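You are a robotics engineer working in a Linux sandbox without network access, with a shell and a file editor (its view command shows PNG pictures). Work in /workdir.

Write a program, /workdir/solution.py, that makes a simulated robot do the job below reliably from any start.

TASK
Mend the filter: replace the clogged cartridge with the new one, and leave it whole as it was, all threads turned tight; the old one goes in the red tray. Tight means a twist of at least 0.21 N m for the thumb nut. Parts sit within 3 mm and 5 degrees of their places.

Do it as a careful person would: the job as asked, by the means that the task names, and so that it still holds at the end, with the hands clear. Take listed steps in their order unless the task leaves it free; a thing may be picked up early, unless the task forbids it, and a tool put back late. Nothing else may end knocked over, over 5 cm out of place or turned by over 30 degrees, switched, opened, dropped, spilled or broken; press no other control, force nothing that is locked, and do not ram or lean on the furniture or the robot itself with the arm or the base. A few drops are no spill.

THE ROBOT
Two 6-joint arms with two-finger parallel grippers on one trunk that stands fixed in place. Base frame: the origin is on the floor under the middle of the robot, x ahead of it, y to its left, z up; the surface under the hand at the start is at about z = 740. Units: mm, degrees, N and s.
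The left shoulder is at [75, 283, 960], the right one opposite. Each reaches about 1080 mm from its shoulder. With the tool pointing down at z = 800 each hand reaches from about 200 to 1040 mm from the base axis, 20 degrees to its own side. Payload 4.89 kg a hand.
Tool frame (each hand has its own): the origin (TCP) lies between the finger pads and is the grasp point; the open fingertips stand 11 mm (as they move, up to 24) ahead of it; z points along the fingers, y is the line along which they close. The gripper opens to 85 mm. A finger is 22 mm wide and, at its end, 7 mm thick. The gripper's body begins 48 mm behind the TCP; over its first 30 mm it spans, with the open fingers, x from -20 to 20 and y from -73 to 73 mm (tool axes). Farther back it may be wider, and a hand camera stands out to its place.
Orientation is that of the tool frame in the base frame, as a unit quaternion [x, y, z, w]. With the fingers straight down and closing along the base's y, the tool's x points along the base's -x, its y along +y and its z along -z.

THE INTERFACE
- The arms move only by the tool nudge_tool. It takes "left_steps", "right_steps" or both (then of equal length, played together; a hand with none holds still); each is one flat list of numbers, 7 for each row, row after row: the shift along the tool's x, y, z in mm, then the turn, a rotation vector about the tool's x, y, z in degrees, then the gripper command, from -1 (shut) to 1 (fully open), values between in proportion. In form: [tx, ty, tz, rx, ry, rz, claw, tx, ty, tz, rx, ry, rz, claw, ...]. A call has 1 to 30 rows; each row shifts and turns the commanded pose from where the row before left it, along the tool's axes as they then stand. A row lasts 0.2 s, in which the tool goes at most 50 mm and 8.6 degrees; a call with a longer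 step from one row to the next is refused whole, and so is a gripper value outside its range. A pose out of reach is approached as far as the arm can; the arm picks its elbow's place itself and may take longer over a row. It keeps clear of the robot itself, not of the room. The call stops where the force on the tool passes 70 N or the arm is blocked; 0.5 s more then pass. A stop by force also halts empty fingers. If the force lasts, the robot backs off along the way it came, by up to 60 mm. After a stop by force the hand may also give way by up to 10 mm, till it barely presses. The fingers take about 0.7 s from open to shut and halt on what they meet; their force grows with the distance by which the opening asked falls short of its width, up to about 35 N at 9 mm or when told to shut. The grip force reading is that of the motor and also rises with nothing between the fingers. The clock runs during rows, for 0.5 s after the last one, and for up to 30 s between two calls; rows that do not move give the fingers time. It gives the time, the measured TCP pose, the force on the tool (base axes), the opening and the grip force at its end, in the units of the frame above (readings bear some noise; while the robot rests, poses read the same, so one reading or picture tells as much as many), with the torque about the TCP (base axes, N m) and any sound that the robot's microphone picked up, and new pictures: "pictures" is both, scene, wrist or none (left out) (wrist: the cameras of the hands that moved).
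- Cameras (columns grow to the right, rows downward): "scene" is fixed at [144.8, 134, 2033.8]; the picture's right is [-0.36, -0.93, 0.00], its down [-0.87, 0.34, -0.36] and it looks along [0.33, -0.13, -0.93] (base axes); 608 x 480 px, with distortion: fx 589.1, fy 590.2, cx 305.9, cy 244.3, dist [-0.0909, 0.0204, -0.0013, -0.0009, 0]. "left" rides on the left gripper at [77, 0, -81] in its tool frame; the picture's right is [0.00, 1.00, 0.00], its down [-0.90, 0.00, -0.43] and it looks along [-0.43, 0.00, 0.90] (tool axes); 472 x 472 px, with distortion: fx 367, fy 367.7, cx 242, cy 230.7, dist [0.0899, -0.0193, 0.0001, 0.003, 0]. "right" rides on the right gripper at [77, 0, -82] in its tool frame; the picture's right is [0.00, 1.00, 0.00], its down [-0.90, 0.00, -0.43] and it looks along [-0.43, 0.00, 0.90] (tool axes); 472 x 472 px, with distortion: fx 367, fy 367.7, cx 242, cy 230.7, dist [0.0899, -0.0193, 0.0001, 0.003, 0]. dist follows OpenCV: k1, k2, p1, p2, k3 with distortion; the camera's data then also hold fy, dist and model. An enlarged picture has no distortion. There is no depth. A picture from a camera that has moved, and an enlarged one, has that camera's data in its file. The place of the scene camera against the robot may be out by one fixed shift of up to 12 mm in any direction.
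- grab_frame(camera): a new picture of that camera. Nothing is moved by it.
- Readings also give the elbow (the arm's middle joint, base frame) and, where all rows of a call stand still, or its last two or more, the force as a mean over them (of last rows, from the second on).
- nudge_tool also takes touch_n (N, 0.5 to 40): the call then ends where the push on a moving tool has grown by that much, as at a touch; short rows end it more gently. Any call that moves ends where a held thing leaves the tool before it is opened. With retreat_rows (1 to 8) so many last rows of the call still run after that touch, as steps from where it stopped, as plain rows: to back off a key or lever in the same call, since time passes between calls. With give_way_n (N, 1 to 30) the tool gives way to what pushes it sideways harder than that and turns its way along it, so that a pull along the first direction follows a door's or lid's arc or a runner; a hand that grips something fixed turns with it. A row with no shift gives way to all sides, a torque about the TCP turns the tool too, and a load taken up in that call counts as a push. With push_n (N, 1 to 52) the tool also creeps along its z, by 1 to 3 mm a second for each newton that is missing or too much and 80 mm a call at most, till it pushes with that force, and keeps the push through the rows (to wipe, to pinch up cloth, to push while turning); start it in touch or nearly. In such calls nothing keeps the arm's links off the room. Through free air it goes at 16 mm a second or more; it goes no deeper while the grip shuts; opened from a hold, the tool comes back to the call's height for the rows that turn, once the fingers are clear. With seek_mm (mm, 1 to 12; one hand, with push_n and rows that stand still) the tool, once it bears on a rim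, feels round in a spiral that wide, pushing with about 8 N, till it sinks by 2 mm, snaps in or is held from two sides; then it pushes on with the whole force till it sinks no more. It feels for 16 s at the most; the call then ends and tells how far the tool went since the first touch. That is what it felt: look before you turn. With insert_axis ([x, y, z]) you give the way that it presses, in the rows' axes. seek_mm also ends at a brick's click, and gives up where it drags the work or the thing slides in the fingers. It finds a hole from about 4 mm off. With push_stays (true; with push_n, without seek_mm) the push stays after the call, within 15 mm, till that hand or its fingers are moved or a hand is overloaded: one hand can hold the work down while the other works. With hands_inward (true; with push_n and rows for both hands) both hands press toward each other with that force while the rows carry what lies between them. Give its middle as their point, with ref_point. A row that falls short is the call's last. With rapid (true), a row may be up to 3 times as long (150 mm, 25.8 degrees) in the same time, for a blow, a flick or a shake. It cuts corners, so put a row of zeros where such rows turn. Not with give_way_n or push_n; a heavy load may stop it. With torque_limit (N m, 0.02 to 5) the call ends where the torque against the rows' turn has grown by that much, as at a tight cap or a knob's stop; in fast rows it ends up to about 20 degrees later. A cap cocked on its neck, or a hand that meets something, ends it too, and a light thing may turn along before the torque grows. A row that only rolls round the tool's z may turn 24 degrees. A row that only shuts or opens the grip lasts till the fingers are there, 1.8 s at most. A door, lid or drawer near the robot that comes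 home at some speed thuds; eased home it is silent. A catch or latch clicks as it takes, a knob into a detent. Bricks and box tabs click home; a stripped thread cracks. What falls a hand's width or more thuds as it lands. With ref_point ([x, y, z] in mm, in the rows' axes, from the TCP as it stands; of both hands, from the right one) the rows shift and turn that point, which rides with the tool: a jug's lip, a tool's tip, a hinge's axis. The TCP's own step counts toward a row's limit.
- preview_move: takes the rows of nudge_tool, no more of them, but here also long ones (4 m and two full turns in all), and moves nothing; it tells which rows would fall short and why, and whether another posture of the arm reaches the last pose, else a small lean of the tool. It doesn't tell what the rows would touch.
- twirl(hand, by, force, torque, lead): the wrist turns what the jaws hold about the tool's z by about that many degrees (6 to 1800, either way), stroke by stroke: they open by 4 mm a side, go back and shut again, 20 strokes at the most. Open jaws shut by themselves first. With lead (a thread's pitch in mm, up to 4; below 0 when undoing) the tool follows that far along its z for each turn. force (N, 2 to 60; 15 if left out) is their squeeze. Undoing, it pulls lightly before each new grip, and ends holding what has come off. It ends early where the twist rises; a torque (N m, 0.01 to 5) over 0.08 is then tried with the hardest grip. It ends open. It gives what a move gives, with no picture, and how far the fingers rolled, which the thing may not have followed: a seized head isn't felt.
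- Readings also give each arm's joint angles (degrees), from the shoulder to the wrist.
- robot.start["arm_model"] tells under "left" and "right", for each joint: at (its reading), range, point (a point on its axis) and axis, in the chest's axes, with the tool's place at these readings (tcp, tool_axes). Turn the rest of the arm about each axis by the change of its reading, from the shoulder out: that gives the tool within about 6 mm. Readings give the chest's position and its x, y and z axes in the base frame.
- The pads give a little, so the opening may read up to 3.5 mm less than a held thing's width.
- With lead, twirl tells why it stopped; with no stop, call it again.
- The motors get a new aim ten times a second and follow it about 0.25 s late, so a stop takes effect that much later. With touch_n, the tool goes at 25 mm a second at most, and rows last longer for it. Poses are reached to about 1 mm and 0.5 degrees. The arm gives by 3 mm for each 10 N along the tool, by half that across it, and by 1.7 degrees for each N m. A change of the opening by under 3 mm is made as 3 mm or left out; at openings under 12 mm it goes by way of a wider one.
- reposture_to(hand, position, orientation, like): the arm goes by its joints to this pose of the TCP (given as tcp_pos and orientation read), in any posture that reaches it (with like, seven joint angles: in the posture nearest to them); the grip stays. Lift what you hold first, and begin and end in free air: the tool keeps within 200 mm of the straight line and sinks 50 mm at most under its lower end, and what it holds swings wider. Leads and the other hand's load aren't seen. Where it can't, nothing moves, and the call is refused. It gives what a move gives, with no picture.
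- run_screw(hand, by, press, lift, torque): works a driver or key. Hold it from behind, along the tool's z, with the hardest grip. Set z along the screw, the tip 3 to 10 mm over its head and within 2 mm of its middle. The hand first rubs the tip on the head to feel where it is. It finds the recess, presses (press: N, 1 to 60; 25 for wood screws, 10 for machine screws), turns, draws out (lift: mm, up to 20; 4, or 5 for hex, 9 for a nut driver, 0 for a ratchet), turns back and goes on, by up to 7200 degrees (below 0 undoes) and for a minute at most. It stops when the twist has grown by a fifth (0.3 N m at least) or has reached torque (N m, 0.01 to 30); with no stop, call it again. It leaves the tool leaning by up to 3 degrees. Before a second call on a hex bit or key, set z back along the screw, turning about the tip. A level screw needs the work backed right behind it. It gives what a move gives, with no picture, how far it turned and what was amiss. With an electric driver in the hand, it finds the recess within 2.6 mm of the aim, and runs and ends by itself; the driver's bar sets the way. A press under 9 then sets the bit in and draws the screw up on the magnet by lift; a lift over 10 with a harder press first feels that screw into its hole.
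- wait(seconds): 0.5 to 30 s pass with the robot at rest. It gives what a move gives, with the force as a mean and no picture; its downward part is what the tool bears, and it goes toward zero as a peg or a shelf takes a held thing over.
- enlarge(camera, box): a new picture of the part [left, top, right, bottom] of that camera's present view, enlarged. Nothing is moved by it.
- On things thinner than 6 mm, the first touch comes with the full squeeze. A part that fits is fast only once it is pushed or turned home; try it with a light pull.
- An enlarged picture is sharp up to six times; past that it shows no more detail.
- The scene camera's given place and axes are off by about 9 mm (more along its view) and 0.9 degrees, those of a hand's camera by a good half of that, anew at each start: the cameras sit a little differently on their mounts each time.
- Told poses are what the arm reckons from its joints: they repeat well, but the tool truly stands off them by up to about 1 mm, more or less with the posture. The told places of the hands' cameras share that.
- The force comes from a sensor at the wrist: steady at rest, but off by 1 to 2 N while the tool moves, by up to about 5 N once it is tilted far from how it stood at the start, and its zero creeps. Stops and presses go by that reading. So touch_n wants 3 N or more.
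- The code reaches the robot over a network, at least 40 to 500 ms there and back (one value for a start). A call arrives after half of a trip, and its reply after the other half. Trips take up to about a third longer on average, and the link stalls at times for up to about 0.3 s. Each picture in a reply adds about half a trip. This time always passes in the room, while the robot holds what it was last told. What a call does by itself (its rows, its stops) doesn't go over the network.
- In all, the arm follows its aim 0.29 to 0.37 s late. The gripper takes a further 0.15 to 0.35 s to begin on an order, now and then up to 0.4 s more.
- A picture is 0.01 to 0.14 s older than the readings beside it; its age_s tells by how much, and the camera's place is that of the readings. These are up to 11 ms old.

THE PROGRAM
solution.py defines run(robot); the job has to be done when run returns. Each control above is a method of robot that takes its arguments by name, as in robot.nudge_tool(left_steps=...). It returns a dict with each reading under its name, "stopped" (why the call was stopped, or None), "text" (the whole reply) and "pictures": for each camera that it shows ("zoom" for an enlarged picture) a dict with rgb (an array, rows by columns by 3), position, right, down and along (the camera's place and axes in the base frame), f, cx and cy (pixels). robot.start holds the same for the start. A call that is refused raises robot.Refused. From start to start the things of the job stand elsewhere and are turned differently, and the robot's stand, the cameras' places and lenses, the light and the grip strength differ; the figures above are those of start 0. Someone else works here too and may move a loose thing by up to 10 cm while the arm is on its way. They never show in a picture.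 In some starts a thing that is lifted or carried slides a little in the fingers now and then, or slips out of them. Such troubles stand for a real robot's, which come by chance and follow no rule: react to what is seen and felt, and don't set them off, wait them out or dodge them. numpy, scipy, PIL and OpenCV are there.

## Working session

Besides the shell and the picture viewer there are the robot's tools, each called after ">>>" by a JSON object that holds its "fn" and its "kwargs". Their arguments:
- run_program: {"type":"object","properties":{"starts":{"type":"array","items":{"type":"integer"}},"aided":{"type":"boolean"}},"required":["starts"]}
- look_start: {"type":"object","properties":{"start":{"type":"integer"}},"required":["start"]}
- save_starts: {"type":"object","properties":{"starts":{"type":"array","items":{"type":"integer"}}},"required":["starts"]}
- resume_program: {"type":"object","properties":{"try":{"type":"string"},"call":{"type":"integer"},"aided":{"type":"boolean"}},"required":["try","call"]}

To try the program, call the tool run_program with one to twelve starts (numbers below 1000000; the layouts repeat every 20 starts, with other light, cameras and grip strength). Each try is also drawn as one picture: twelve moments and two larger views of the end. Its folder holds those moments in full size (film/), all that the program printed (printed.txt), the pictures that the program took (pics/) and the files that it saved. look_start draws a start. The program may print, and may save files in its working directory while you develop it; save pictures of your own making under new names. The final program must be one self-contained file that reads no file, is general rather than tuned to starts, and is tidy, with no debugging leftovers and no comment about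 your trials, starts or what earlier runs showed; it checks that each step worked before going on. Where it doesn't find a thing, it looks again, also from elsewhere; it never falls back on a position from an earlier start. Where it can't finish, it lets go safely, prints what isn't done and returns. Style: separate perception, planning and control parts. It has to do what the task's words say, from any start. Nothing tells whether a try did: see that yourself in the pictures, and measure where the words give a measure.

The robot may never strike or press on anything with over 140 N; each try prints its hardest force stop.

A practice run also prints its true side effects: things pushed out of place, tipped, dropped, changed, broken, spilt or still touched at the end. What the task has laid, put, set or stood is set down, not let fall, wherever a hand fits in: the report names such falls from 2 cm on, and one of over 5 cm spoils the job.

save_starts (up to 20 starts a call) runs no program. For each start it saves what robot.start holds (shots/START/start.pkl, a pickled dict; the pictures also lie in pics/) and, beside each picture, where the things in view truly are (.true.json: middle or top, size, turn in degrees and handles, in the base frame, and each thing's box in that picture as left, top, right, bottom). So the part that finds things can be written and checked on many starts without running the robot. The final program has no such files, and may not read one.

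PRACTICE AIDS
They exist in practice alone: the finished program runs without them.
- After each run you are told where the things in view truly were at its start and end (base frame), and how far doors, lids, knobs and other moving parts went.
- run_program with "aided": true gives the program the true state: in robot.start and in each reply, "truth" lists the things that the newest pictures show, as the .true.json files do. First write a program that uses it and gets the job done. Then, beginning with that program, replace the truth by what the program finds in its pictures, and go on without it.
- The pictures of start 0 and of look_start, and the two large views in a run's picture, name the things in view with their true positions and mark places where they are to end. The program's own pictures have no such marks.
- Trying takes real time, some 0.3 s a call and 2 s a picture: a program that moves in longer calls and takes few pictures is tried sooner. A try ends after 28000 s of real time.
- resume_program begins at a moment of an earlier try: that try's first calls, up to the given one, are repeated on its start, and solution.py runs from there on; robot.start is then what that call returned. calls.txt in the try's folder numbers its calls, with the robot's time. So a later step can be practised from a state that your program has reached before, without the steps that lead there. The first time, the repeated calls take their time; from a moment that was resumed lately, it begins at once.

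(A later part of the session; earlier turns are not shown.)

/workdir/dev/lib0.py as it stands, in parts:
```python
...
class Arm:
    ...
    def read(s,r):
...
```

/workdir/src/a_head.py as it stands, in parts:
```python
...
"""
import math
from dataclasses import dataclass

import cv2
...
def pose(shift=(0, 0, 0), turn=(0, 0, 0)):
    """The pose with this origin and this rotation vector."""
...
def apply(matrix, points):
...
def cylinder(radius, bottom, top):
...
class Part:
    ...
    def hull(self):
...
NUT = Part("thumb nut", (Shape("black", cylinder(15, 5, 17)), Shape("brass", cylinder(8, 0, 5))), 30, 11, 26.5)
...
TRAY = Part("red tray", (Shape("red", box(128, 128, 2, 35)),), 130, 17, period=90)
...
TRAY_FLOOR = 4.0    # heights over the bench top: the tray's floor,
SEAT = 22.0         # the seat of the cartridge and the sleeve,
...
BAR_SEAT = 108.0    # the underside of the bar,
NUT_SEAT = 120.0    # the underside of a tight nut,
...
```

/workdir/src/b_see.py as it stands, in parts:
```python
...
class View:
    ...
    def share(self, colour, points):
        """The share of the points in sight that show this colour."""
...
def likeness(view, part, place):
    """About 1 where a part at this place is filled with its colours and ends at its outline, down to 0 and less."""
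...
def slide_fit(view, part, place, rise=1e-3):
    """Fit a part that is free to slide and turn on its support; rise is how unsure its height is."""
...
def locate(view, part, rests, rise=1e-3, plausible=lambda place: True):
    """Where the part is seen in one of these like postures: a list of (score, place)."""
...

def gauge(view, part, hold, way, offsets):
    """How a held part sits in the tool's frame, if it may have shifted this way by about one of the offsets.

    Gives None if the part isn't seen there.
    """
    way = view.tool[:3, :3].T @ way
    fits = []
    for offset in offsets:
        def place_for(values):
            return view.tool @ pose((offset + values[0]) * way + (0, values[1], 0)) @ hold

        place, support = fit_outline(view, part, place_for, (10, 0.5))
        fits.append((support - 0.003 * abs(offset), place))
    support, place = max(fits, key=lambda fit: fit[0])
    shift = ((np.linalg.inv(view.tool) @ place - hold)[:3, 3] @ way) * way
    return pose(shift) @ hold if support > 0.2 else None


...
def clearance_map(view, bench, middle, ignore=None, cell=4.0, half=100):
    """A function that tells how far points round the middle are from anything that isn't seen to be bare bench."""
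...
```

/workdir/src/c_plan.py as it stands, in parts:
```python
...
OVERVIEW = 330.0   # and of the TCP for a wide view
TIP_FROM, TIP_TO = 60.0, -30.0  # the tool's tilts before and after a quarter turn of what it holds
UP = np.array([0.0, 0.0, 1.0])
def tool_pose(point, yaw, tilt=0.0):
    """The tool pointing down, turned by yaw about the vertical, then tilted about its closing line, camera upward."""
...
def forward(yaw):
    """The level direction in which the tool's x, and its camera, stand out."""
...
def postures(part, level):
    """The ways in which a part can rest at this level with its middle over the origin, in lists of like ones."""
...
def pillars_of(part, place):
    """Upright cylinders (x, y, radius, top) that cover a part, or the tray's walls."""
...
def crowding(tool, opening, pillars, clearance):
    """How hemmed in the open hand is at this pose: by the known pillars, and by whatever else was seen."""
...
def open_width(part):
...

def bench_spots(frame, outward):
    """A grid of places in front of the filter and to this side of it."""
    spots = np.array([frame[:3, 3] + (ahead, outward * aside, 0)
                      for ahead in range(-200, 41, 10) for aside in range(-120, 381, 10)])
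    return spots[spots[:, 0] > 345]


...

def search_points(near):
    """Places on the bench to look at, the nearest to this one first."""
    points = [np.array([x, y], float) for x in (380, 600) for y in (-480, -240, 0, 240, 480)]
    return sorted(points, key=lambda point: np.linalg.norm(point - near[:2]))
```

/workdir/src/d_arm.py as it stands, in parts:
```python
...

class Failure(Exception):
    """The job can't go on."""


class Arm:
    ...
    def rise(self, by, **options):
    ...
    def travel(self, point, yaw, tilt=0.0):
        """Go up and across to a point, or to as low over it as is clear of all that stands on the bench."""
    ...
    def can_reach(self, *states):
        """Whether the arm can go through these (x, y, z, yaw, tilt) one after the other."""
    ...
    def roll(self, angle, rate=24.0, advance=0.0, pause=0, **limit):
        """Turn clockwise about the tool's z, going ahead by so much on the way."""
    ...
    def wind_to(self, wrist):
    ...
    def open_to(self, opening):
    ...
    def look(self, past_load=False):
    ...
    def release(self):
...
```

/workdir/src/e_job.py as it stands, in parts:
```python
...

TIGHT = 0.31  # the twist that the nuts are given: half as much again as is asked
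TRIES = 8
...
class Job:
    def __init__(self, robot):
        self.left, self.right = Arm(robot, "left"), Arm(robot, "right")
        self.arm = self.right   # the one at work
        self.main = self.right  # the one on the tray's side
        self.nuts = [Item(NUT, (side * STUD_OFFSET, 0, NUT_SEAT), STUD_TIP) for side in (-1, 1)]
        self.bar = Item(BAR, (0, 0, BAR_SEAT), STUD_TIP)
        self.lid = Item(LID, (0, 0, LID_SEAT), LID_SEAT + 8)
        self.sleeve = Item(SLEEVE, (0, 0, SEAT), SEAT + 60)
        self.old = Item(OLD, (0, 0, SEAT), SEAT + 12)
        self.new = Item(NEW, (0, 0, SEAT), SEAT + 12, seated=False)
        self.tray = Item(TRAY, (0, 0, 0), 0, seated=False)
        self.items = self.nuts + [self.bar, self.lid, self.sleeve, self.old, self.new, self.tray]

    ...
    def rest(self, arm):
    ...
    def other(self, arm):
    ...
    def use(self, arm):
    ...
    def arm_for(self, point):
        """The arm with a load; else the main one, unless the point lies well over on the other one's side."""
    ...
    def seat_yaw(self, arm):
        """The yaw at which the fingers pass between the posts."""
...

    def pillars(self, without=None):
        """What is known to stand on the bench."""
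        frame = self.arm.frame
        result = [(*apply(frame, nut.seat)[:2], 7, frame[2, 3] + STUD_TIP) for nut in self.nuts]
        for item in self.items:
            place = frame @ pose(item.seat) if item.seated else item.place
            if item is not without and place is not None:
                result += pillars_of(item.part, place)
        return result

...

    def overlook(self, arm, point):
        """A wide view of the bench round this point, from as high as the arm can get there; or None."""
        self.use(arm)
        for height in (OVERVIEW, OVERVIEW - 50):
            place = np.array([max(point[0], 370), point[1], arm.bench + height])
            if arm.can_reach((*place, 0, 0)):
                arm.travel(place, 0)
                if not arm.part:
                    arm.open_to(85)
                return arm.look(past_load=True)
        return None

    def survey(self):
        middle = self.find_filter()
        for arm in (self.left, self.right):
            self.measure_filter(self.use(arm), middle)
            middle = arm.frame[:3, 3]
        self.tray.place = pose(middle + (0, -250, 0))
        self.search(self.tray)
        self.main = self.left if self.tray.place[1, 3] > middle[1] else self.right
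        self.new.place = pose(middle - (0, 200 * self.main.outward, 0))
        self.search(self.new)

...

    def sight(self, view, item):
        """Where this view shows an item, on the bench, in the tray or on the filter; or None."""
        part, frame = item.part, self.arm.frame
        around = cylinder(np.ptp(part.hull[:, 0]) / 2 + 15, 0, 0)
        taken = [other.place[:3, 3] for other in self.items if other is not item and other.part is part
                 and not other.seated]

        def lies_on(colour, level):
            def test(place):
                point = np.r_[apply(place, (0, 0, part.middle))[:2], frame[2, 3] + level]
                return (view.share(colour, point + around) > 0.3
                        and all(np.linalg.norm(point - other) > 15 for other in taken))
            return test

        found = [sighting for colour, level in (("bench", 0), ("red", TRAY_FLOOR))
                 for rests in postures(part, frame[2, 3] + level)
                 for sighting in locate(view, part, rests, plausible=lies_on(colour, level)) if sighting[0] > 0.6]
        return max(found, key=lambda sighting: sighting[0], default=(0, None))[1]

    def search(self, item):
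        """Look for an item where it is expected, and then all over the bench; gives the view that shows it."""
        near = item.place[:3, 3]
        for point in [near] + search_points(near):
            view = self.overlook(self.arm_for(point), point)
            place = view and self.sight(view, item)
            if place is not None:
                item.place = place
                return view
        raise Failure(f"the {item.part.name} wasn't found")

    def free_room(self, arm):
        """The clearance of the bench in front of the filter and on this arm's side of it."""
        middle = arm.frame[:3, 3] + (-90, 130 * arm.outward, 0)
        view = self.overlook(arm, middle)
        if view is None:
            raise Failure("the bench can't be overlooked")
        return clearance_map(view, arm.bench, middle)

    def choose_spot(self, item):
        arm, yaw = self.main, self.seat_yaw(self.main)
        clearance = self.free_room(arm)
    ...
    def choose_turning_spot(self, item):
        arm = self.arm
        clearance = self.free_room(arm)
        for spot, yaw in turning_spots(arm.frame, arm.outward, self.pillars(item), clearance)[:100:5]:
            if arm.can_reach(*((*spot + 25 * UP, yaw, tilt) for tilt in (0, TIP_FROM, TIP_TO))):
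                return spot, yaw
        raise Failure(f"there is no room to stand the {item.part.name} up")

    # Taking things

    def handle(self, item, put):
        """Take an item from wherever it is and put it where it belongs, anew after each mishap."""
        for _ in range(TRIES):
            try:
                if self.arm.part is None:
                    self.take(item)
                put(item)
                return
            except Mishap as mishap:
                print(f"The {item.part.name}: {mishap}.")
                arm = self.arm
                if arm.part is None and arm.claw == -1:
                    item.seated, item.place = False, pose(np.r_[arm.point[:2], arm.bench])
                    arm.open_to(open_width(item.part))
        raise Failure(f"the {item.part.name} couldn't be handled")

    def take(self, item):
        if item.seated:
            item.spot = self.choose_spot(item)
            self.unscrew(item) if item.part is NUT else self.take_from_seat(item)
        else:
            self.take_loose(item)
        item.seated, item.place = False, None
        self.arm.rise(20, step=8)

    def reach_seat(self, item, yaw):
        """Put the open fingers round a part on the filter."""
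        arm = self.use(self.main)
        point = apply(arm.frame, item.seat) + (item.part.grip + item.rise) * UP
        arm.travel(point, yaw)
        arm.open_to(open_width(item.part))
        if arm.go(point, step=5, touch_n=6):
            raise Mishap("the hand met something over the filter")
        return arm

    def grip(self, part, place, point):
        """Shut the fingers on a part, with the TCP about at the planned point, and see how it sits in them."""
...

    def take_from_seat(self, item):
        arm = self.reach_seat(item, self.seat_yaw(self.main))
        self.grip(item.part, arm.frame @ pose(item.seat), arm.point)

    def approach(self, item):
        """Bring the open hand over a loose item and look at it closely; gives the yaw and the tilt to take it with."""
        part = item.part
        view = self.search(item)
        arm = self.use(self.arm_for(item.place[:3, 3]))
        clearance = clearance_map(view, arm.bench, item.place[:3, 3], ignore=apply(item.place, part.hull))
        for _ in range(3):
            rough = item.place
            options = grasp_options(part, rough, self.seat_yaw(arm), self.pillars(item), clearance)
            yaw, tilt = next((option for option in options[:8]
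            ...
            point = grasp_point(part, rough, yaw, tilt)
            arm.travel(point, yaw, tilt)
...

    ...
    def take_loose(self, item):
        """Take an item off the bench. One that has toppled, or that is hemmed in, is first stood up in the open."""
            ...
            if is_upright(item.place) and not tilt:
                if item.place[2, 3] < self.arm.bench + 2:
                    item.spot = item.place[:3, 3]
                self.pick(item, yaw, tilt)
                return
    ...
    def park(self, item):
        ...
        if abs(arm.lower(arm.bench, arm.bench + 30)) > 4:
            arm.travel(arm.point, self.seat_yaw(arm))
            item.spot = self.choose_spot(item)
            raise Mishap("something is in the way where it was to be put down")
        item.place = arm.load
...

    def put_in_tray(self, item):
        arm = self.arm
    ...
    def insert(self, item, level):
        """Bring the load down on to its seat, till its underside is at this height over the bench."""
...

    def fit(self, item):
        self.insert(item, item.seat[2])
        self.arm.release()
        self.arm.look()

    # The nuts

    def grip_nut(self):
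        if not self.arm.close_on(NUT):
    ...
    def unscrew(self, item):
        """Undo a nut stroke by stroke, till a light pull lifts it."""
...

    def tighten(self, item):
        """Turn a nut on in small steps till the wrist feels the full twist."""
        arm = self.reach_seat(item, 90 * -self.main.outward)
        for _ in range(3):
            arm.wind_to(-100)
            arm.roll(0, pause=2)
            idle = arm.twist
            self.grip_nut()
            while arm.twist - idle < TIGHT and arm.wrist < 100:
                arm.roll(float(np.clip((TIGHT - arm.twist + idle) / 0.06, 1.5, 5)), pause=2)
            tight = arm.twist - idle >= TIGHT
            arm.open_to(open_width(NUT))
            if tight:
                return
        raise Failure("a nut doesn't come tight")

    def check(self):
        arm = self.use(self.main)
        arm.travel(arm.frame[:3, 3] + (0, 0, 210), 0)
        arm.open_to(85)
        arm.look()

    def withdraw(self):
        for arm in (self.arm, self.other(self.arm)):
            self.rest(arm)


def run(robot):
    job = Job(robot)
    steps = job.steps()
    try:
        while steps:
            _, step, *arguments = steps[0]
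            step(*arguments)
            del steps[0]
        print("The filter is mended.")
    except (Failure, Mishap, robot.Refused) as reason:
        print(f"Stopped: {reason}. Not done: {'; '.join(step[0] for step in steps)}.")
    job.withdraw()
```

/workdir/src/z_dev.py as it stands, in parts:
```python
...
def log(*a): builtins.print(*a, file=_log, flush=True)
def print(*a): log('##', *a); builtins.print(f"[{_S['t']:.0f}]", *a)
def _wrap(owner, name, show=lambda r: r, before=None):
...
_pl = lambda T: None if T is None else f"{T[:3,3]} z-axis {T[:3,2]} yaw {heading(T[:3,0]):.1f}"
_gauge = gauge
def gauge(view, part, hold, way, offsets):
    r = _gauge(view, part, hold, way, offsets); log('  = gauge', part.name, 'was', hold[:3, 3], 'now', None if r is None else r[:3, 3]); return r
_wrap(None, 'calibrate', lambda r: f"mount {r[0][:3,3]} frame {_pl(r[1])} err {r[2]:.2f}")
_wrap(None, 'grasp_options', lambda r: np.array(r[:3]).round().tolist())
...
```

View /workdir/start0/pics/000_scene.png

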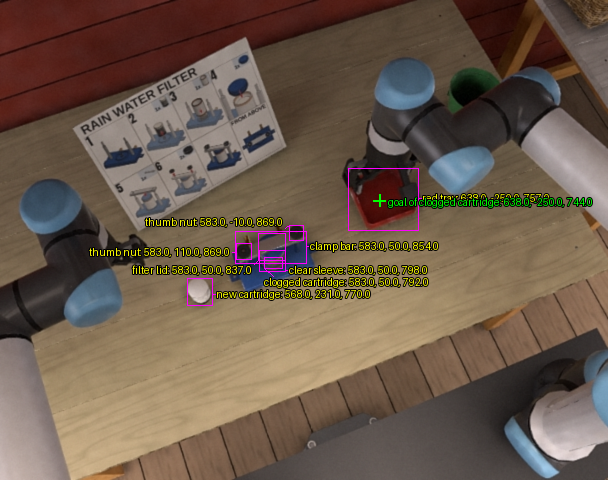

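```bash
cd /workdir && python3 - <<'EOF'
import re
def sub(path, old, new):
    s=open(path).read(); assert s.count(old)==1,(path,old[:50],s.count(old)); open(path,'w').write(s.replace(old,new))
def between(path, a, b, new):
    s=open(path).read(); i=s.index(a); j=s.index(b,i) if b else len(s); open(path,'w').write(s[:i]+new+s[j:])

sub('src/a_head.py','import math\n','import math\nfrom contextlib import suppress\n')
sub('src/b_see.py','def gauge(view','''def is_at(view, part, place):
    """Whether the picture shows the part at about this place."""
    found, support = slide_fit(view, part, place, rise=3)
    return support + likeness(view, part, found) > 0.7 and np.linalg.norm((found - place)[:3, 3]) < 7


def gauge(view''')
between('src/c_plan.py','def bench_spots','def search_points','''def bench_spots(middle):
    """A grid of places on the bench round this one."""
    spots = np.array([middle + (ahead, aside, 0) for ahead in range(-110, 131, 10) for aside in range(-250, 251, 10)])
    return spots[spots[:, 0] > 345]


def parking_spots(part, middle, yaw, pillars, clearance):
    """Free places for a part that leave room for the hand, the best first."""
    spots = bench_spots(middle)
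    length = np.ptp(part.hull[:, 0]) - part.width
    spine = np.linspace(-length / 2, length / 2, 5)[:, None] * forward(yaw)
    room = clearance(spots[:, None] + spine).min(1) - part.width / 2
    merit = np.minimum(room, 55) - 0.1 * np.linalg.norm(spots - middle - (90, 0, 0), axis=1)
    best = [k for k in np.argsort(-merit) if room[k] > 20][:150]
    costs = {k: crowding(tool_pose(spots[k] + part.grip * UP, yaw), 85, pillars, clearance) - merit[k] for k in best}
    return [spots[k] for k in sorted(best, key=costs.get)]


def turning_spots(middle, pillars, clearance):
    """Places and yaws where the hand has room to swing sideways for a quarter turn, the best first."""
    spots = bench_spots(middle)
    pillars = np.array([pillar for pillar in pillars if pillar[3] > middle[2] + 30])
    options = []
    for yaw in (-90, 90, -115, 115):
        near = spots[:, None] + np.linspace(-60, 40, 5)[:, None] * forward(yaw)
        far = spots[:, None] + np.linspace(-290, 150, 16)[:, None] * forward(yaw)
        gaps = np.linalg.norm(far[:, :, None, :2] - pillars[:, :2], axis=3) - pillars[:, 2]
        room = np.minimum(clearance(near).min(1) + 20, gaps.min((1, 2)))
        merit = np.minimum(room, 95) - 0.05 * np.linalg.norm(spots - middle, axis=1) - 0.1 * abs(yaw)
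        options += [(merit[k], spots[k], yaw) for k in np.flatnonzero(room > 75)]
    return [option[1:] for option in sorted(options, key=lambda option: -option[0])]


''')
J='src/e_job.py'
between(J,'TIGHT = 0.31','TRIES','''TIGHT = 0.36         # the twist that the nuts are given,
TIGHT_ENOUGH = 0.28  # and the least that will do if the fingers slip: a third more than is asked
''')
sub(J,'''    def pillars(self, without=None):''','''    def where(self, item):
        return self.arm.frame @ pose(item.seat) if item.seated else item.place

    def pillars(self, without=None):''')
sub(J,'''            place = frame @ pose(item.seat) if item.seated else item.place
            if item is not without and place is not None:
                result += pillars_of(item.part, place)
''','''            if item is not without and self.where(item) is not None:
                result += pillars_of(item.part, self.where(item))
''')
between(J,'    def overlook','    def survey','''    def overlook(self, arm, point, yaw=0):
        """A wide view of the bench round this point, from as high as the arm can get there; or None."""
        self.use(arm)
        for height in (OVERVIEW, OVERVIEW - 40):
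            place = np.array([max(point[0], 370), point[1], arm.bench + height])
            if arm.can_reach((*place, yaw, 0)):
                arm.travel(place, yaw)
                if not arm.part:
                    arm.open_to(85)
                return arm.look(past_load=True)
        return None

''')
between(J,'    def sight','    # Taking things','''    def sight(self, view, item):
        """Where this view shows a loose item, on the bench, in the tray or on the filter; or None."""
        part, frame = item.part, self.arm.frame
        around = cylinder(np.ptp(part.hull[:, 0]) / 2 + 15, 0, 0)
        twins = [self.where(other)[:2, 3] for other in self.items if other is not item and other.part is part]
        supports = [("bench", 0)]
        if part is not TRAY:
            supports += [("red", TRAY_FLOOR), ("blue", SEAT)]
        if part is NUT and self.lid.seated:
            supports += [("blue", BAR_SEAT), ("steel", NUT_SEAT)]

        def lies_on(colour, level):
            def test(place):
                point = np.r_[apply(place, (0, 0, part.middle))[:2], frame[2, 3] + level]
                return (view.share(colour, point + around) > 0.2
                        and (level < SEAT or np.linalg.norm(point[:2] - frame[:2, 3]) < 100)
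                        and all(np.linalg.norm(point[:2] - twin) > 20 for twin in twins))
            return test

        found = [(score - 0.0003 * np.linalg.norm((place - item.place)[:2, 3]), place) for colour, level in supports
                 for rests in postures(part, frame[2, 3] + level)
                 for score, place in locate(view, part, rests, plausible=lies_on(colour, level)) if score > 0.6]
        return max(found, key=lambda sighting: sighting[0], default=(0, None))[1]

    def search(self, item):
        """Look for an item where it is expected, and then all over the bench; gives the view that shows it."""
        near = item.place[:3, 3]
        for point, yaw in [(near, 0), (near, -90), (near, 90)] + [(point, 0) for point in search_points(near)]:
            view = self.overlook(self.arm_for(point), point, yaw)
            place = view and self.sight(view, item)
            if place is not None:
                item.place = place
                return view
        raise NotFound(f"the {item.part.name} isn't seen anywhere")

    def free_rooms(self, arm, *asides):
        """Looks at the bench in front of the filter, so far to this arm's side; gives each middle and its clearance."""
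        for aside in asides:
            middle = arm.frame[:3, 3] + (-90, aside * arm.outward, 0)
            view = self.overlook(arm, middle)
            if view is not None:
                yield middle, clearance_map(view, arm.bench, middle)

    def choose_spot(self, item):
        arm, yaw = self.arm, self.seat_yaw(self.arm)
        for middle, clearance in self.free_rooms(arm, 130, 380, -150):
            for spot in parking_spots(item.part, middle, yaw, self.pillars(item), clearance)[:40:4]:
                if arm.can_reach((*spot + item.part.grip * UP, yaw, 0)):
                    return spot
        raise Failure(f"there is no room to put the {item.part.name} down")

    def choose_turning_spot(self, item):
        arm = self.arm
        for middle, clearance in self.free_rooms(arm, 330, 130, -200):
            for spot, yaw in turning_spots(middle, self.pillars(item), clearance)[:200:10]:
                if arm.can_reach(*((*spot + 25 * UP, yaw, tilt) for tilt in (0, TIP_FROM, TIP_TO))):
                    return spot, yaw
        raise Failure(f"there is no room to stand the {item.part.name} up")

''')
between(J,'    def handle','    def reach_seat','''    def handle(self, item, put):
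        """Take an item from wherever it is and put it where it belongs, anew after each mishap."""
        self.in_hand = item
        for attempt in range(TRIES):
            try:
                if self.arm.part and attempt % 2 == 0:
                    self.set_aside(item)
                if self.arm.part is None:
                    self.take(item)
                put(item)
                return
            except Mishap as mishap:
                print(f"The {item.part.name}: {mishap}.")
                arm = self.arm
                if isinstance(mishap, NotFound):
                    item.seated = arm.part is None
                elif arm.part is None and arm.claw == -1:
                    item.seated, item.place = False, pose(np.r_[arm.point[:2], arm.bench])
                    arm.open_to(open_width(item.part))
        raise Failure(f"the {item.part.name} couldn't be handled")

    def take(self, item):
        if item.seated:
            self.use(self.main)
            item.spot = self.choose_spot(item)
            self.take_from_seat(item)
        else:
            self.take_loose(item)
        item.seated = False
        self.arm.rise(20, step=8)

''')
between(J,'    def take_from_seat','    def approach','''    def take_from_seat(self, item):
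        if item.part is NUT:
            self.unscrew(item)
        else:
            arm = self.reach_seat(item, self.seat_yaw(self.main))
            self.grip(item.part, self.where(item), arm.point)

''')
sub(J,'''                if item.place[2, 3] < self.arm.bench + 2:
                    item.spot = item.place[:3, 3]
''','')
sub(J,'''    def put_in_tray(self, item):''','''    def set_aside(self, item):
        item.spot = self.choose_spot(item)
        self.park(item)

    def put_in_tray(self, item):''')
sub(J,'''            arm.travel(arm.point, self.seat_yaw(arm))
            item.spot = self.choose_spot(item)
''','''            item.spot = self.choose_spot(item)
''')
between(J,'    def fit(self','    # The nuts','''    def fit(self, item):
        arm = self.arm
        self.insert(item, item.seat[2])
        arm.release()
        if not is_at(arm.look(), item.part, self.where(item)):
            print("not seen on its seat")

''')
between(J,'    def tighten',None,'''    def tighten(self, item):
        """Turn a nut on in small steps till the wrist feels the full twist."""
        arm = self.reach_seat(item, 90 * -self.main.outward)
        for _ in range(3):
            arm.wind_to(-100)
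            arm.roll(0, pause=2)
            idle, twist, firm_steps = arm.twist, 0.0, 0
            self.grip_nut()
            while twist < TIGHT and firm_steps < 10 and arm.wrist < 100:
                arm.roll(float(np.clip((TIGHT - twist) / 0.06, 1.5, 5)), pause=2)
                twist = arm.twist - idle
                firm_steps += twist > TIGHT_ENOUGH
            arm.open_to(open_width(NUT))
            if firm_steps:
                return
        raise Failure("a nut doesn't come tight")

    # The end

    def is_in_tray(self, item):
        return abs(apply(np.linalg.inv(self.tray.place) @ item.place, (0, 0, item.part.middle))[:2]).max() < 60

    def check(self):
        """See that the clogged cartridge is still in the tray, and the filter whole."""
        self.search(self.tray)
        self.search(self.old)
        if not self.is_in_tray(self.old):
            self.handle(self.old, self.put_in_tray)
        arm = self.use(self.main)
        arm.travel(arm.frame[:3, 3] + 210 * UP, 0)
        view = arm.look()
        if not all([is_at(view, item.part, self.where(item)) for item in self.nuts + [self.bar]]):
            raise Failure("the filter doesn't look whole")

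    def let_go(self):
        if self.arm.part:
            self.set_aside(self.in_hand)
        elif self.arm.claw == -1:
            self.arm.open_to(self.arm.opening + 16)


def run(robot):
    job = Job(robot)
    steps = job.steps()
    troubles = (Failure, Mishap, robot.Refused)
    try:
        while steps:
            _, step, *arguments = steps[0]
            step(*arguments)
            del steps[0]
        print("The filter is mended.")
    except troubles as reason:
        print(f"Stopped: {reason}. Not done: {'; '.join(step[0] for step in steps)}.")
        with suppress(*troubles):
            job.let_go()
    for arm in (job.arm, job.other(job.arm)):
        with suppress(*troubles):
            job.rest(arm)
''')
sub(J,'''        self.nuts = [Item''','''        self.in_hand = None     # the item that is being handled
        self.nuts = [Item''')
sub('src/d_arm.py','class Failure','''class NotFound(Mishap):
    """A thing isn't seen anywhere."""


class Failure''')
sub('src/z_dev.py',"_wrap(None, 'calibrate'","""def is_at(view, part, place):
    found, support = slide_fit(view, part, place, rise=3); like = likeness(view, part, found)
    log(f'  = is_at {part.name} support {support:.2f} like {like:.2f} off {(found - place)[:3, 3]}')
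    return _is_at(view, part, place)
_wrap(None, 'calibrate'""")
sub('src/z_dev.py',"_gauge = gauge\n","_gauge = gauge; _is_at = is_at\n")
EOF
./mk.sh
```

```text
1364 solution.py
```

>>> {"fn": "run_program", "kwargs": {"starts": [0,1,2,3,4,5,6,7,8,9,10,11], "aided": true}}

```text
start 0: the program ran to its end; ended at 1122 s after 518 calls; force stops 0; side effects: none; picture: runs/014_start0/film.png
truly, at the start (base frame, mm): new cartridge middle [568.0, 231.0, 770.0], turned 109.0 degrees; clear sleeve middle [583.0, 50.0, 798.0], turned -90.0 degrees; filter lid middle [583.0, 50.0, 837.0], turned -90.0 degrees; clamp bar middle [583.0, 50.0, 854.0], turned -90.0 degrees; thumb nut middle [583.0, 110.0, 869.0], turned -90.0 degrees; thumb nut middle [583.0, -10.0, 869.0], turned -90.0 degrees; clogged cartridge middle [583.0, 50.0, 792.0], turned -90.0 degrees; red tray top [638.0, -250.0, 744.0], turned 180.0 degrees; red tray middle [638.0, -250.0, 757.0], turned -90.0 degrees
truly, at the end (base frame, mm): new cartridge middle [583.0, 50.0, 792.0], turned 109.0 degrees; clear sleeve middle [583.0, 50.0, 798.0], turned -90.0 degrees; filter lid middle [584.0, 50.0, 837.0], turned -90.0 degrees; clamp bar middle [584.0, 51.0, 854.0], turned -90.0 degrees; thumb nut middle [583.0, 110.0, 869.0], turned -63.0 degrees; thumb nut middle [583.0, -10.0, 869.0], turned -57.0 degrees; clogged cartridge middle [637.0, -249.0, 774.0], turned -180.0 degrees; red tray top [638.0, -250.0, 744.0], turned 180.0 degrees; red tray middle [638.0, -250.0, 757.0], turned -90.0 degrees
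[696] not seen on its seat
[1118] The filter is mended.
time 1121.7 calls 518

start 1: the program ran to its end; ended at 922 s after 521 calls; force stops 0; side effects: none; picture: runs/014_start1/film.png
truly, at the start (base frame, mm): new cartridge middle [551.0, 317.0, 770.0], turned 114.0 degrees; clear sleeve middle [483.0, -100.0, 798.0], turned -90.0 degrees; filter lid middle [483.0, -100.0, 837.0], turned -90.0 degrees; clamp bar middle [483.0, -100.0, 854.0], turned -90.0 degrees; thumb nut middle [483.0, -40.0, 869.0], turned -90.0 degrees; thumb nut middle [483.0, -160.0, 869.0], turned -90.0 degrees; clogged cartridge middle [483.0, -100.0, 792.0], turned -90.0 degrees; red tray top [538.0, -400.0, 744.0], turned -180.0 degrees; leaflet middle [723.0, -236.0, 873.0], turned -91.0 degrees; red tray middle [538.0, -400.0, 757.0], turned -90.0 degrees
truly, at the end (base frame, mm): new cartridge middle [484.0, -100.0, 792.0], turned 115.0 degrees; clear sleeve middle [483.0, -100.0, 798.0], turned -90.0 degrees; filter lid middle [484.0, -100.0, 837.0], turned -90.0 degrees; clamp bar middle [483.0, -99.0, 854.0], turned -90.0 degrees; thumb nut middle [483.0, -40.0, 869.0], turned -65.0 degrees; thumb nut middle [483.0, -160.0, 869.0], turned -47.0 degrees; clogged cartridge middle [538.0, -399.0, 774.0], turned -180.0 degrees; red tray top [538.0, -400.0, 744.0], turned 180.0 degrees; red tray middle [538.0, -400.0, 757.0], turned -90.0 degrees; leaflet middle [723.0, -236.0, 873.0], turned -91.0 degrees; plastic plant pot middle [678.0, -700.0, 800.0], turned -90.0 degrees
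[553] not seen on its seat
[919] The filter is mended.
time 921.7 calls 521

start 2: the program ran to its end; ended at 961 s after 529 calls; force stops 0; side effects: none; picture: runs/014_start2/film.png
truly, at the start (base frame, mm): new cartridge middle [639.0, 251.0, 770.0], turned 65.0 degrees; clear sleeve middle [533.0, 100.0, 798.0], turned -90.0 degrees; filter lid middle [533.0, 100.0, 837.0], turned -90.0 degrees; clamp bar middle [533.0, 100.0, 854.0], turned -90.0 degrees; thumb nut middle [533.0, 160.0, 869.0], turned -90.0 degrees; thumb nut middle [533.0, 40.0, 869.0], turned -90.0 degrees; clogged cartridge middle [533.0, 100.0, 792.0], turned -90.0 degrees; red tray top [588.0, -200.0, 744.0], turned 180.0 degrees; red tray middle [588.0, -200.0, 757.0], turned -90.0 degrees
truly, at the end (base frame, mm): new cartridge middle [533.0, 100.0, 792.0], turned 65.0 degrees; clear sleeve middle [533.0, 100.0, 798.0], turned -90.0 degrees; filter lid middle [533.0, 100.0, 837.0], turned -90.0 degrees; clamp bar middle [533.0, 100.0, 854.0], turned -89.0 degrees; thumb nut middle [533.0, 160.0, 869.0], turned -75.0 degrees; thumb nut middle [533.0, 40.0, 869.0], turned -62.0 degrees; clogged cartridge middle [587.0, -200.0, 774.0], turned 179.0 degrees; red tray top [588.0, -200.0, 744.0], turned 180.0 degrees; plastic plant pot middle [728.0, -500.0, 800.0], turned -90.0 degrees; red tray middle [588.0, -200.0, 757.0], turned -90.0 degrees
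[582] not seen on its seat
[956] The filter is mended.
time 960.9 calls 529

start 3: the program ran to its end; ended at 996 s after 539 calls; force stops 0; side effects: none; picture: runs/014_start3/film.png
truly, at the start (base frame, mm): new cartridge middle [533.0, 378.0, 770.0], turned 86.0 degrees; clear sleeve middle [583.0, 0.0, 798.0], turned -90.0 degrees; filter lid middle [583.0, 0.0, 837.0], turned -90.0 degrees; clamp bar middle [583.0, 0.0, 854.0], turned -90.0 degrees; thumb nut middle [583.0, 60.0, 869.0], turned -90.0 degrees; thumb nut middle [583.0, -60.0, 869.0], turned -90.0 degrees; clogged cartridge middle [583.0, 0.0, 792.0], turned -90.0 degrees; red tray top [638.0, -300.0, 744.0], turned 180.0 degrees; red tray middle [638.0, -300.0, 757.0], turned -90.0 degrees
truly, at the end (base frame, mm): new cartridge middle [583.0, 0.0, 792.0], turned 82.0 degrees; clear sleeve middle [583.0, 0.0, 798.0], turned -90.0 degrees; filter lid middle [583.0, -1.0, 837.0], turned -92.0 degrees; clamp bar middle [583.0, -1.0, 854.0], turned -90.0 degrees; thumb nut middle [583.0, 60.0, 869.0], turned -66.0 degrees; thumb nut middle [583.0, -60.0, 869.0], turned -59.0 degrees; clogged cartridge middle [640.0, -301.0, 774.0], turned 175.0 degrees; red tray top [638.0, -300.0, 744.0], turned 180.0 degrees; red tray middle [638.0, -300.0, 757.0], turned -90.0 degrees
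[578] The lid: it slipped out of the fingers.
[621] not seen on its seat
[992] The filter is mended.
time 996.0 calls 539

start 4: the program ran to its end; ended at 1082 s after 564 calls; force stops 0; side effects: none; picture: runs/014_start4/film.png
truly, at the start (base frame, mm): new cartridge middle [670.0, 314.0, 770.0], turned 57.0 degrees; clear sleeve middle [583.0, 50.0, 798.0], turned -90.0 degrees; filter lid middle [583.0, 50.0, 837.0], turned -90.0 degrees; clamp bar middle [583.0, 50.0, 854.0], turned -90.0 degrees; thumb nut middle [583.0, 110.0, 869.0], turned -90.0 degrees; thumb nut middle [583.0, -10.0, 869.0], turned -90.0 degrees; clogged cartridge middle [583.0, 50.0, 792.0], turned -90.0 degrees; red tray top [638.0, -250.0, 744.0], turned 180.0 degrees; red tray middle [638.0, -250.0, 757.0], turned -90.0 degrees
truly, at the end (base frame, mm): new cartridge middle [583.0, 49.0, 792.0], turned 56.0 degrees; clear sleeve middle [584.0, 49.0, 798.0], turned -90.0 degrees; filter lid middle [585.0, 49.0, 837.0], turned -92.0 degrees; clamp bar middle [583.0, 51.0, 854.0], turned -89.0 degrees; thumb nut middle [583.0, 110.0, 869.0], turned -62.0 degrees; thumb nut middle [583.0, -10.0, 869.0], turned -58.0 degrees; clogged cartridge middle [639.0, -251.0, 774.0], turned 179.0 degrees; red tray top [638.0, -250.0, 744.0], turned 180.0 degrees; red tray middle [638.0, -250.0, 757.0], turned -90.0 degrees
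[580] The lid has to be stood up.
[639] The lid: the hand has no room to tilt.
[656] not seen on its seat
[680] The clamp bar: the fingers missed it.
[1077] The filter is mended.
time 1081.9 calls 564

start 5: the program ran to its end; ended at 1008 s after 538 calls; force stops 0; side effects: none; picture: runs/014_start5/film.png
truly, at the start (base frame, mm): new cartridge middle [380.0, 93.0, 770.0], turned 57.0 degrees; clear sleeve middle [483.0, -50.0, 798.0], turned -90.0 degrees; filter lid middle [483.0, -50.0, 837.0], turned -90.0 degrees; clamp bar middle [483.0, -50.0, 854.0], turned -90.0 degrees; thumb nut middle [483.0, 10.0, 869.0], turned -90.0 degrees; thumb nut middle [483.0, -110.0, 869.0], turned -90.0 degrees; clogged cartridge middle [483.0, -50.0, 792.0], turned -90.0 degrees; red tray top [538.0, -350.0, 744.0], turned -180.0 degrees; red tray middle [538.0, -350.0, 757.0], turned -90.0 degrees
truly, at the end (base frame, mm): new cartridge middle [483.0, -50.0, 792.0], turned 57.0 degrees; clear sleeve middle [482.0, -50.0, 798.0], turned -91.0 degrees; filter lid middle [483.0, -50.0, 837.0], turned -91.0 degrees; clamp bar middle [483.0, -49.0, 854.0], turned -90.0 degrees; thumb nut middle [483.0, 10.0, 869.0], turned -64.0 degrees; thumb nut middle [483.0, -110.0, 869.0], turned -59.0 degrees; clogged cartridge middle [540.0, -351.0, 774.0], turned 180.0 degrees; red tray top [538.0, -350.0, 744.0], turned 180.0 degrees; red tray middle [538.0, -350.0, 757.0], turned -90.0 degrees; plastic plant pot middle [678.0, -650.0, 800.0], turned -90.0 degrees
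[588] The lid: the fingers missed it.
[633] not seen on its seat
[1005] The filter is mended.
time 1008.4 calls 538

start 6: the program ran to its end; ended at 1211 s after 574 calls; force stops 0; side effects: none; picture: runs/014_start6/film.png
truly, at the start (base frame, mm): new cartridge middle [655.0, 319.0, 770.0], turned 29.0 degrees; clear sleeve middle [633.0, 100.0, 798.0], turned -90.0 degrees; filter lid middle [633.0, 100.0, 837.0], turned -90.0 degrees; clamp bar middle [633.0, 100.0, 854.0], turned -90.0 degrees; thumb nut middle [633.0, 160.0, 869.0], turned -90.0 degrees; thumb nut middle [633.0, 40.0, 869.0], turned -90.0 degrees; clogged cartridge middle [633.0, 100.0, 792.0], turned -90.0 degrees; red tray top [688.0, -200.0, 744.0], turned -180.0 degrees; red tray middle [688.0, -200.0, 757.0], turned -90.0 degrees
truly, at the end (base frame, mm): new cartridge middle [633.0, 100.0, 792.0], turned 29.0 degrees; clear sleeve middle [633.0, 100.0, 798.0], turned -89.0 degrees; filter lid middle [633.0, 100.0, 837.0], turned -80.0 degrees; clamp bar middle [633.0, 100.0, 854.0], turned -90.0 degrees; thumb nut middle [633.0, 160.0, 869.0], turned -65.0 degrees; thumb nut middle [633.0, 40.0, 869.0], turned -60.0 degrees; clogged cartridge middle [688.0, -200.0, 774.0], turned -180.0 degrees; red tray top [688.0, -200.0, 744.0], turned -180.0 degrees
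[664] The lid has to be stood up.
[728] The lid: the hand has no room to tilt.
[748] not seen on its seat
[816] The clamp bar: it stays 7 mm over its seat.
[1205] The filter is mended.
time 1210.9 calls 574

start 7: the program ran to its end; ended at 969 s after 556 calls; force stops 0; side effects: none; picture: runs/014_start7/film.png
truly, at the start (base frame, mm): new cartridge middle [421.0, 134.0, 770.0], turned 43.0 degrees; clear sleeve middle [483.0, -50.0, 798.0], turned -90.0 degrees; filter lid middle [483.0, -50.0, 837.0], turned -90.0 degrees; clamp bar middle [483.0, -50.0, 854.0], turned -90.0 degrees; thumb nut middle [483.0, 10.0, 869.0], turned -90.0 degrees; thumb nut middle [483.0, -110.0, 869.0], turned -90.0 degrees; clogged cartridge middle [483.0, -50.0, 792.0], turned -90.0 degrees; red tray top [538.0, -350.0, 744.0], turned 180.0 degrees; red tray middle [538.0, -350.0, 757.0], turned -90.0 degrees
truly, at the end (base frame, mm): new cartridge middle [482.0, -50.0, 792.0], turned 43.0 degrees; clear sleeve middle [484.0, -49.0, 798.0], turned -90.0 degrees; filter lid middle [484.0, -50.0, 837.0], turned -90.0 degrees; clamp bar middle [484.0, -50.0, 854.0], turned -90.0 degrees; thumb nut middle [483.0, 10.0, 869.0], turned -64.0 degrees; thumb nut middle [483.0, -110.0, 869.0], turned -52.0 degrees; clogged cartridge middle [540.0, -350.0, 774.0], turned 180.0 degrees; red tray top [538.0, -350.0, 744.0], turned 180.0 degrees; red tray middle [538.0, -350.0, 757.0], turned -90.0 degrees; plastic plant pot middle [678.0, -650.0, 800.0], turned -90.0 degrees
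[536] The lid has to be stood up.
[589] The lid: the hand has no room to tilt.
[608] not seen on its seat
[966] The filter is mended.
time 968.7 calls 556

start 8: the program ran to its end; ended at 1048 s after 529 calls; force stops 0; side effects: none; picture: runs/014_start8/film.png
truly, at the start (base frame, mm): new cartridge middle [491.0, 420.0, 770.0], turned 82.0 degrees; clear sleeve middle [583.0, 50.0, 798.0], turned -90.0 degrees; filter lid middle [583.0, 50.0, 837.0], turned -90.0 degrees; clamp bar middle [583.0, 50.0, 854.0], turned -90.0 degrees; thumb nut middle [583.0, 110.0, 869.0], turned -90.0 degrees; thumb nut middle [583.0, -10.0, 869.0], turned -90.0 degrees; clogged cartridge middle [583.0, 50.0, 792.0], turned -90.0 degrees; red tray top [638.0, -250.0, 744.0], turned 180.0 degrees; red tray middle [638.0, -250.0, 757.0], turned -90.0 degrees
truly, at the end (base frame, mm): new cartridge middle [583.0, 50.0, 792.0], turned 82.0 degrees; clear sleeve middle [584.0, 51.0, 798.0], turned -91.0 degrees; filter lid middle [583.0, 50.0, 837.0], turned -91.0 degrees; clamp bar middle [583.0, 50.0, 854.0], turned -90.0 degrees; thumb nut middle [583.0, 110.0, 869.0], turned -63.0 degrees; thumb nut middle [583.0, -10.0, 869.0], turned -62.0 degrees; clogged cartridge middle [638.0, -250.0, 774.0], turned 180.0 degrees; red tray top [638.0, -250.0, 744.0], turned 180.0 degrees; red tray middle [638.0, -250.0, 757.0], turned -90.0 degrees
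[657] not seen on its seat
[1042] The filter is mended.
time 1047.6 calls 529

start 9: the program ran to its end; ended at 1117 s after 548 calls; force stops 0; side effects: none; picture: runs/014_start9/film.png
truly, at the start (base frame, mm): new cartridge middle [509.0, 242.0, 770.0], turned 56.0 degrees; clear sleeve middle [583.0, 0.0, 798.0], turned -90.0 degrees; filter lid middle [583.0, 0.0, 837.0], turned -90.0 degrees; clamp bar middle [583.0, 0.0, 854.0], turned -90.0 degrees; thumb nut middle [583.0, 60.0, 869.0], turned -90.0 degrees; thumb nut middle [583.0, -60.0, 869.0], turned -90.0 degrees; clogged cartridge middle [583.0, 0.0, 792.0], turned -90.0 degrees; red tray top [638.0, -300.0, 744.0], turned 180.0 degrees; red tray middle [638.0, -300.0, 757.0], turned -90.0 degrees
truly, at the end (base frame, mm): new cartridge middle [583.0, -1.0, 792.0], turned 56.0 degrees; clear sleeve middle [583.0, 0.0, 798.0], turned -91.0 degrees; filter lid middle [583.0, 1.0, 837.0], turned -85.0 degrees; clamp bar middle [583.0, -1.0, 854.0], turned -90.0 degrees; thumb nut middle [583.0, 60.0, 869.0], turned -65.0 degrees; thumb nut middle [583.0, -60.0, 869.0], turned -58.0 degrees; clogged cartridge middle [639.0, -301.0, 774.0], turned -179.0 degrees; red tray top [638.0, -300.0, 744.0], turned 180.0 degrees; red tray middle [638.0, -300.0, 757.0], turned -90.0 degrees
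[632] The lid has to be stood up.
[665] The lid: the fingers missed it.
[715] not seen on its seat
[1112] The filter is mended.
time 1116.4 calls 548

start 10: the program ran to its end; ended at 925 s after 527 calls; force stops 0; side effects: none; picture: runs/014_start10/film.png
truly, at the start (base frame, mm): new cartridge middle [568.0, 136.0, 770.0], turned 79.0 degrees; clear sleeve middle [533.0, -50.0, 798.0], turned -90.0 degrees; filter lid middle [533.0, -50.0, 837.0], turned -90.0 degrees; clamp bar middle [533.0, -50.0, 854.0], turned -90.0 degrees; thumb nut middle [533.0, 10.0, 869.0], turned -90.0 degrees; thumb nut middle [533.0, -110.0, 869.0], turned -90.0 degrees; clogged cartridge middle [533.0, -50.0, 792.0], turned -90.0 degrees; red tray top [588.0, -350.0, 744.0], turned 180.0 degrees; red tray middle [588.0, -350.0, 757.0], turned -90.0 degrees
truly, at the end (base frame, mm): new cartridge middle [533.0, -50.0, 792.0], turned 79.0 degrees; clear sleeve middle [533.0, -50.0, 798.0], turned -90.0 degrees; filter lid middle [534.0, -50.0, 837.0], turned -90.0 degrees; clamp bar middle [534.0, -51.0, 854.0], turned -90.0 degrees; thumb nut middle [533.0, 10.0, 869.0], turned -63.0 degrees; thumb nut middle [533.0, -110.0, 869.0], turned -53.0 degrees; clogged cartridge middle [590.0, -350.0, 774.0], turned 180.0 degrees; red tray top [588.0, -350.0, 744.0], turned 180.0 degrees; red tray middle [588.0, -350.0, 757.0], turned -90.0 degrees
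[558] not seen on its seat
[922] The filter is mended.
time 925.1 calls 527

start 11: the program ran to its end; ended at 940 s after 525 calls; force stops 0; side effects: none; picture: runs/014_start11/film.png
truly, at the start (base frame, mm): new cartridge middle [738.0, 215.0, 770.0], turned 38.0 degrees; clear sleeve middle [583.0, 100.0, 798.0], turned -90.0 degrees; filter lid middle [583.0, 100.0, 837.0], turned -90.0 degrees; clamp bar middle [583.0, 100.0, 854.0], turned -90.0 degrees; thumb nut middle [583.0, 160.0, 869.0], turned -90.0 degrees; thumb nut middle [583.0, 40.0, 869.0], turned -90.0 degrees; clogged cartridge middle [583.0, 100.0, 792.0], turned -90.0 degrees; red tray top [638.0, -200.0, 744.0], turned 180.0 degrees; red tray middle [638.0, -200.0, 757.0], turned -90.0 degrees
truly, at the end (base frame, mm): new cartridge middle [583.0, 100.0, 792.0], turned 37.0 degrees; clear sleeve middle [584.0, 100.0, 798.0], turned -90.0 degrees; filter lid middle [584.0, 100.0, 837.0], turned -90.0 degrees; clamp bar middle [583.0, 99.0, 854.0], turned -90.0 degrees; thumb nut middle [583.0, 40.0, 869.0], turned -60.0 degrees; clogged cartridge middle [639.0, -200.0, 774.0], turned 180.0 degrees; red tray top [638.0, -200.0, 744.0], turned 180.0 degrees; red tray middle [638.0, -200.0, 757.0], turned -90.0 degrees
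[576] not seen on its seat
[937] The filter is mended.
time 940.2 calls 525
```

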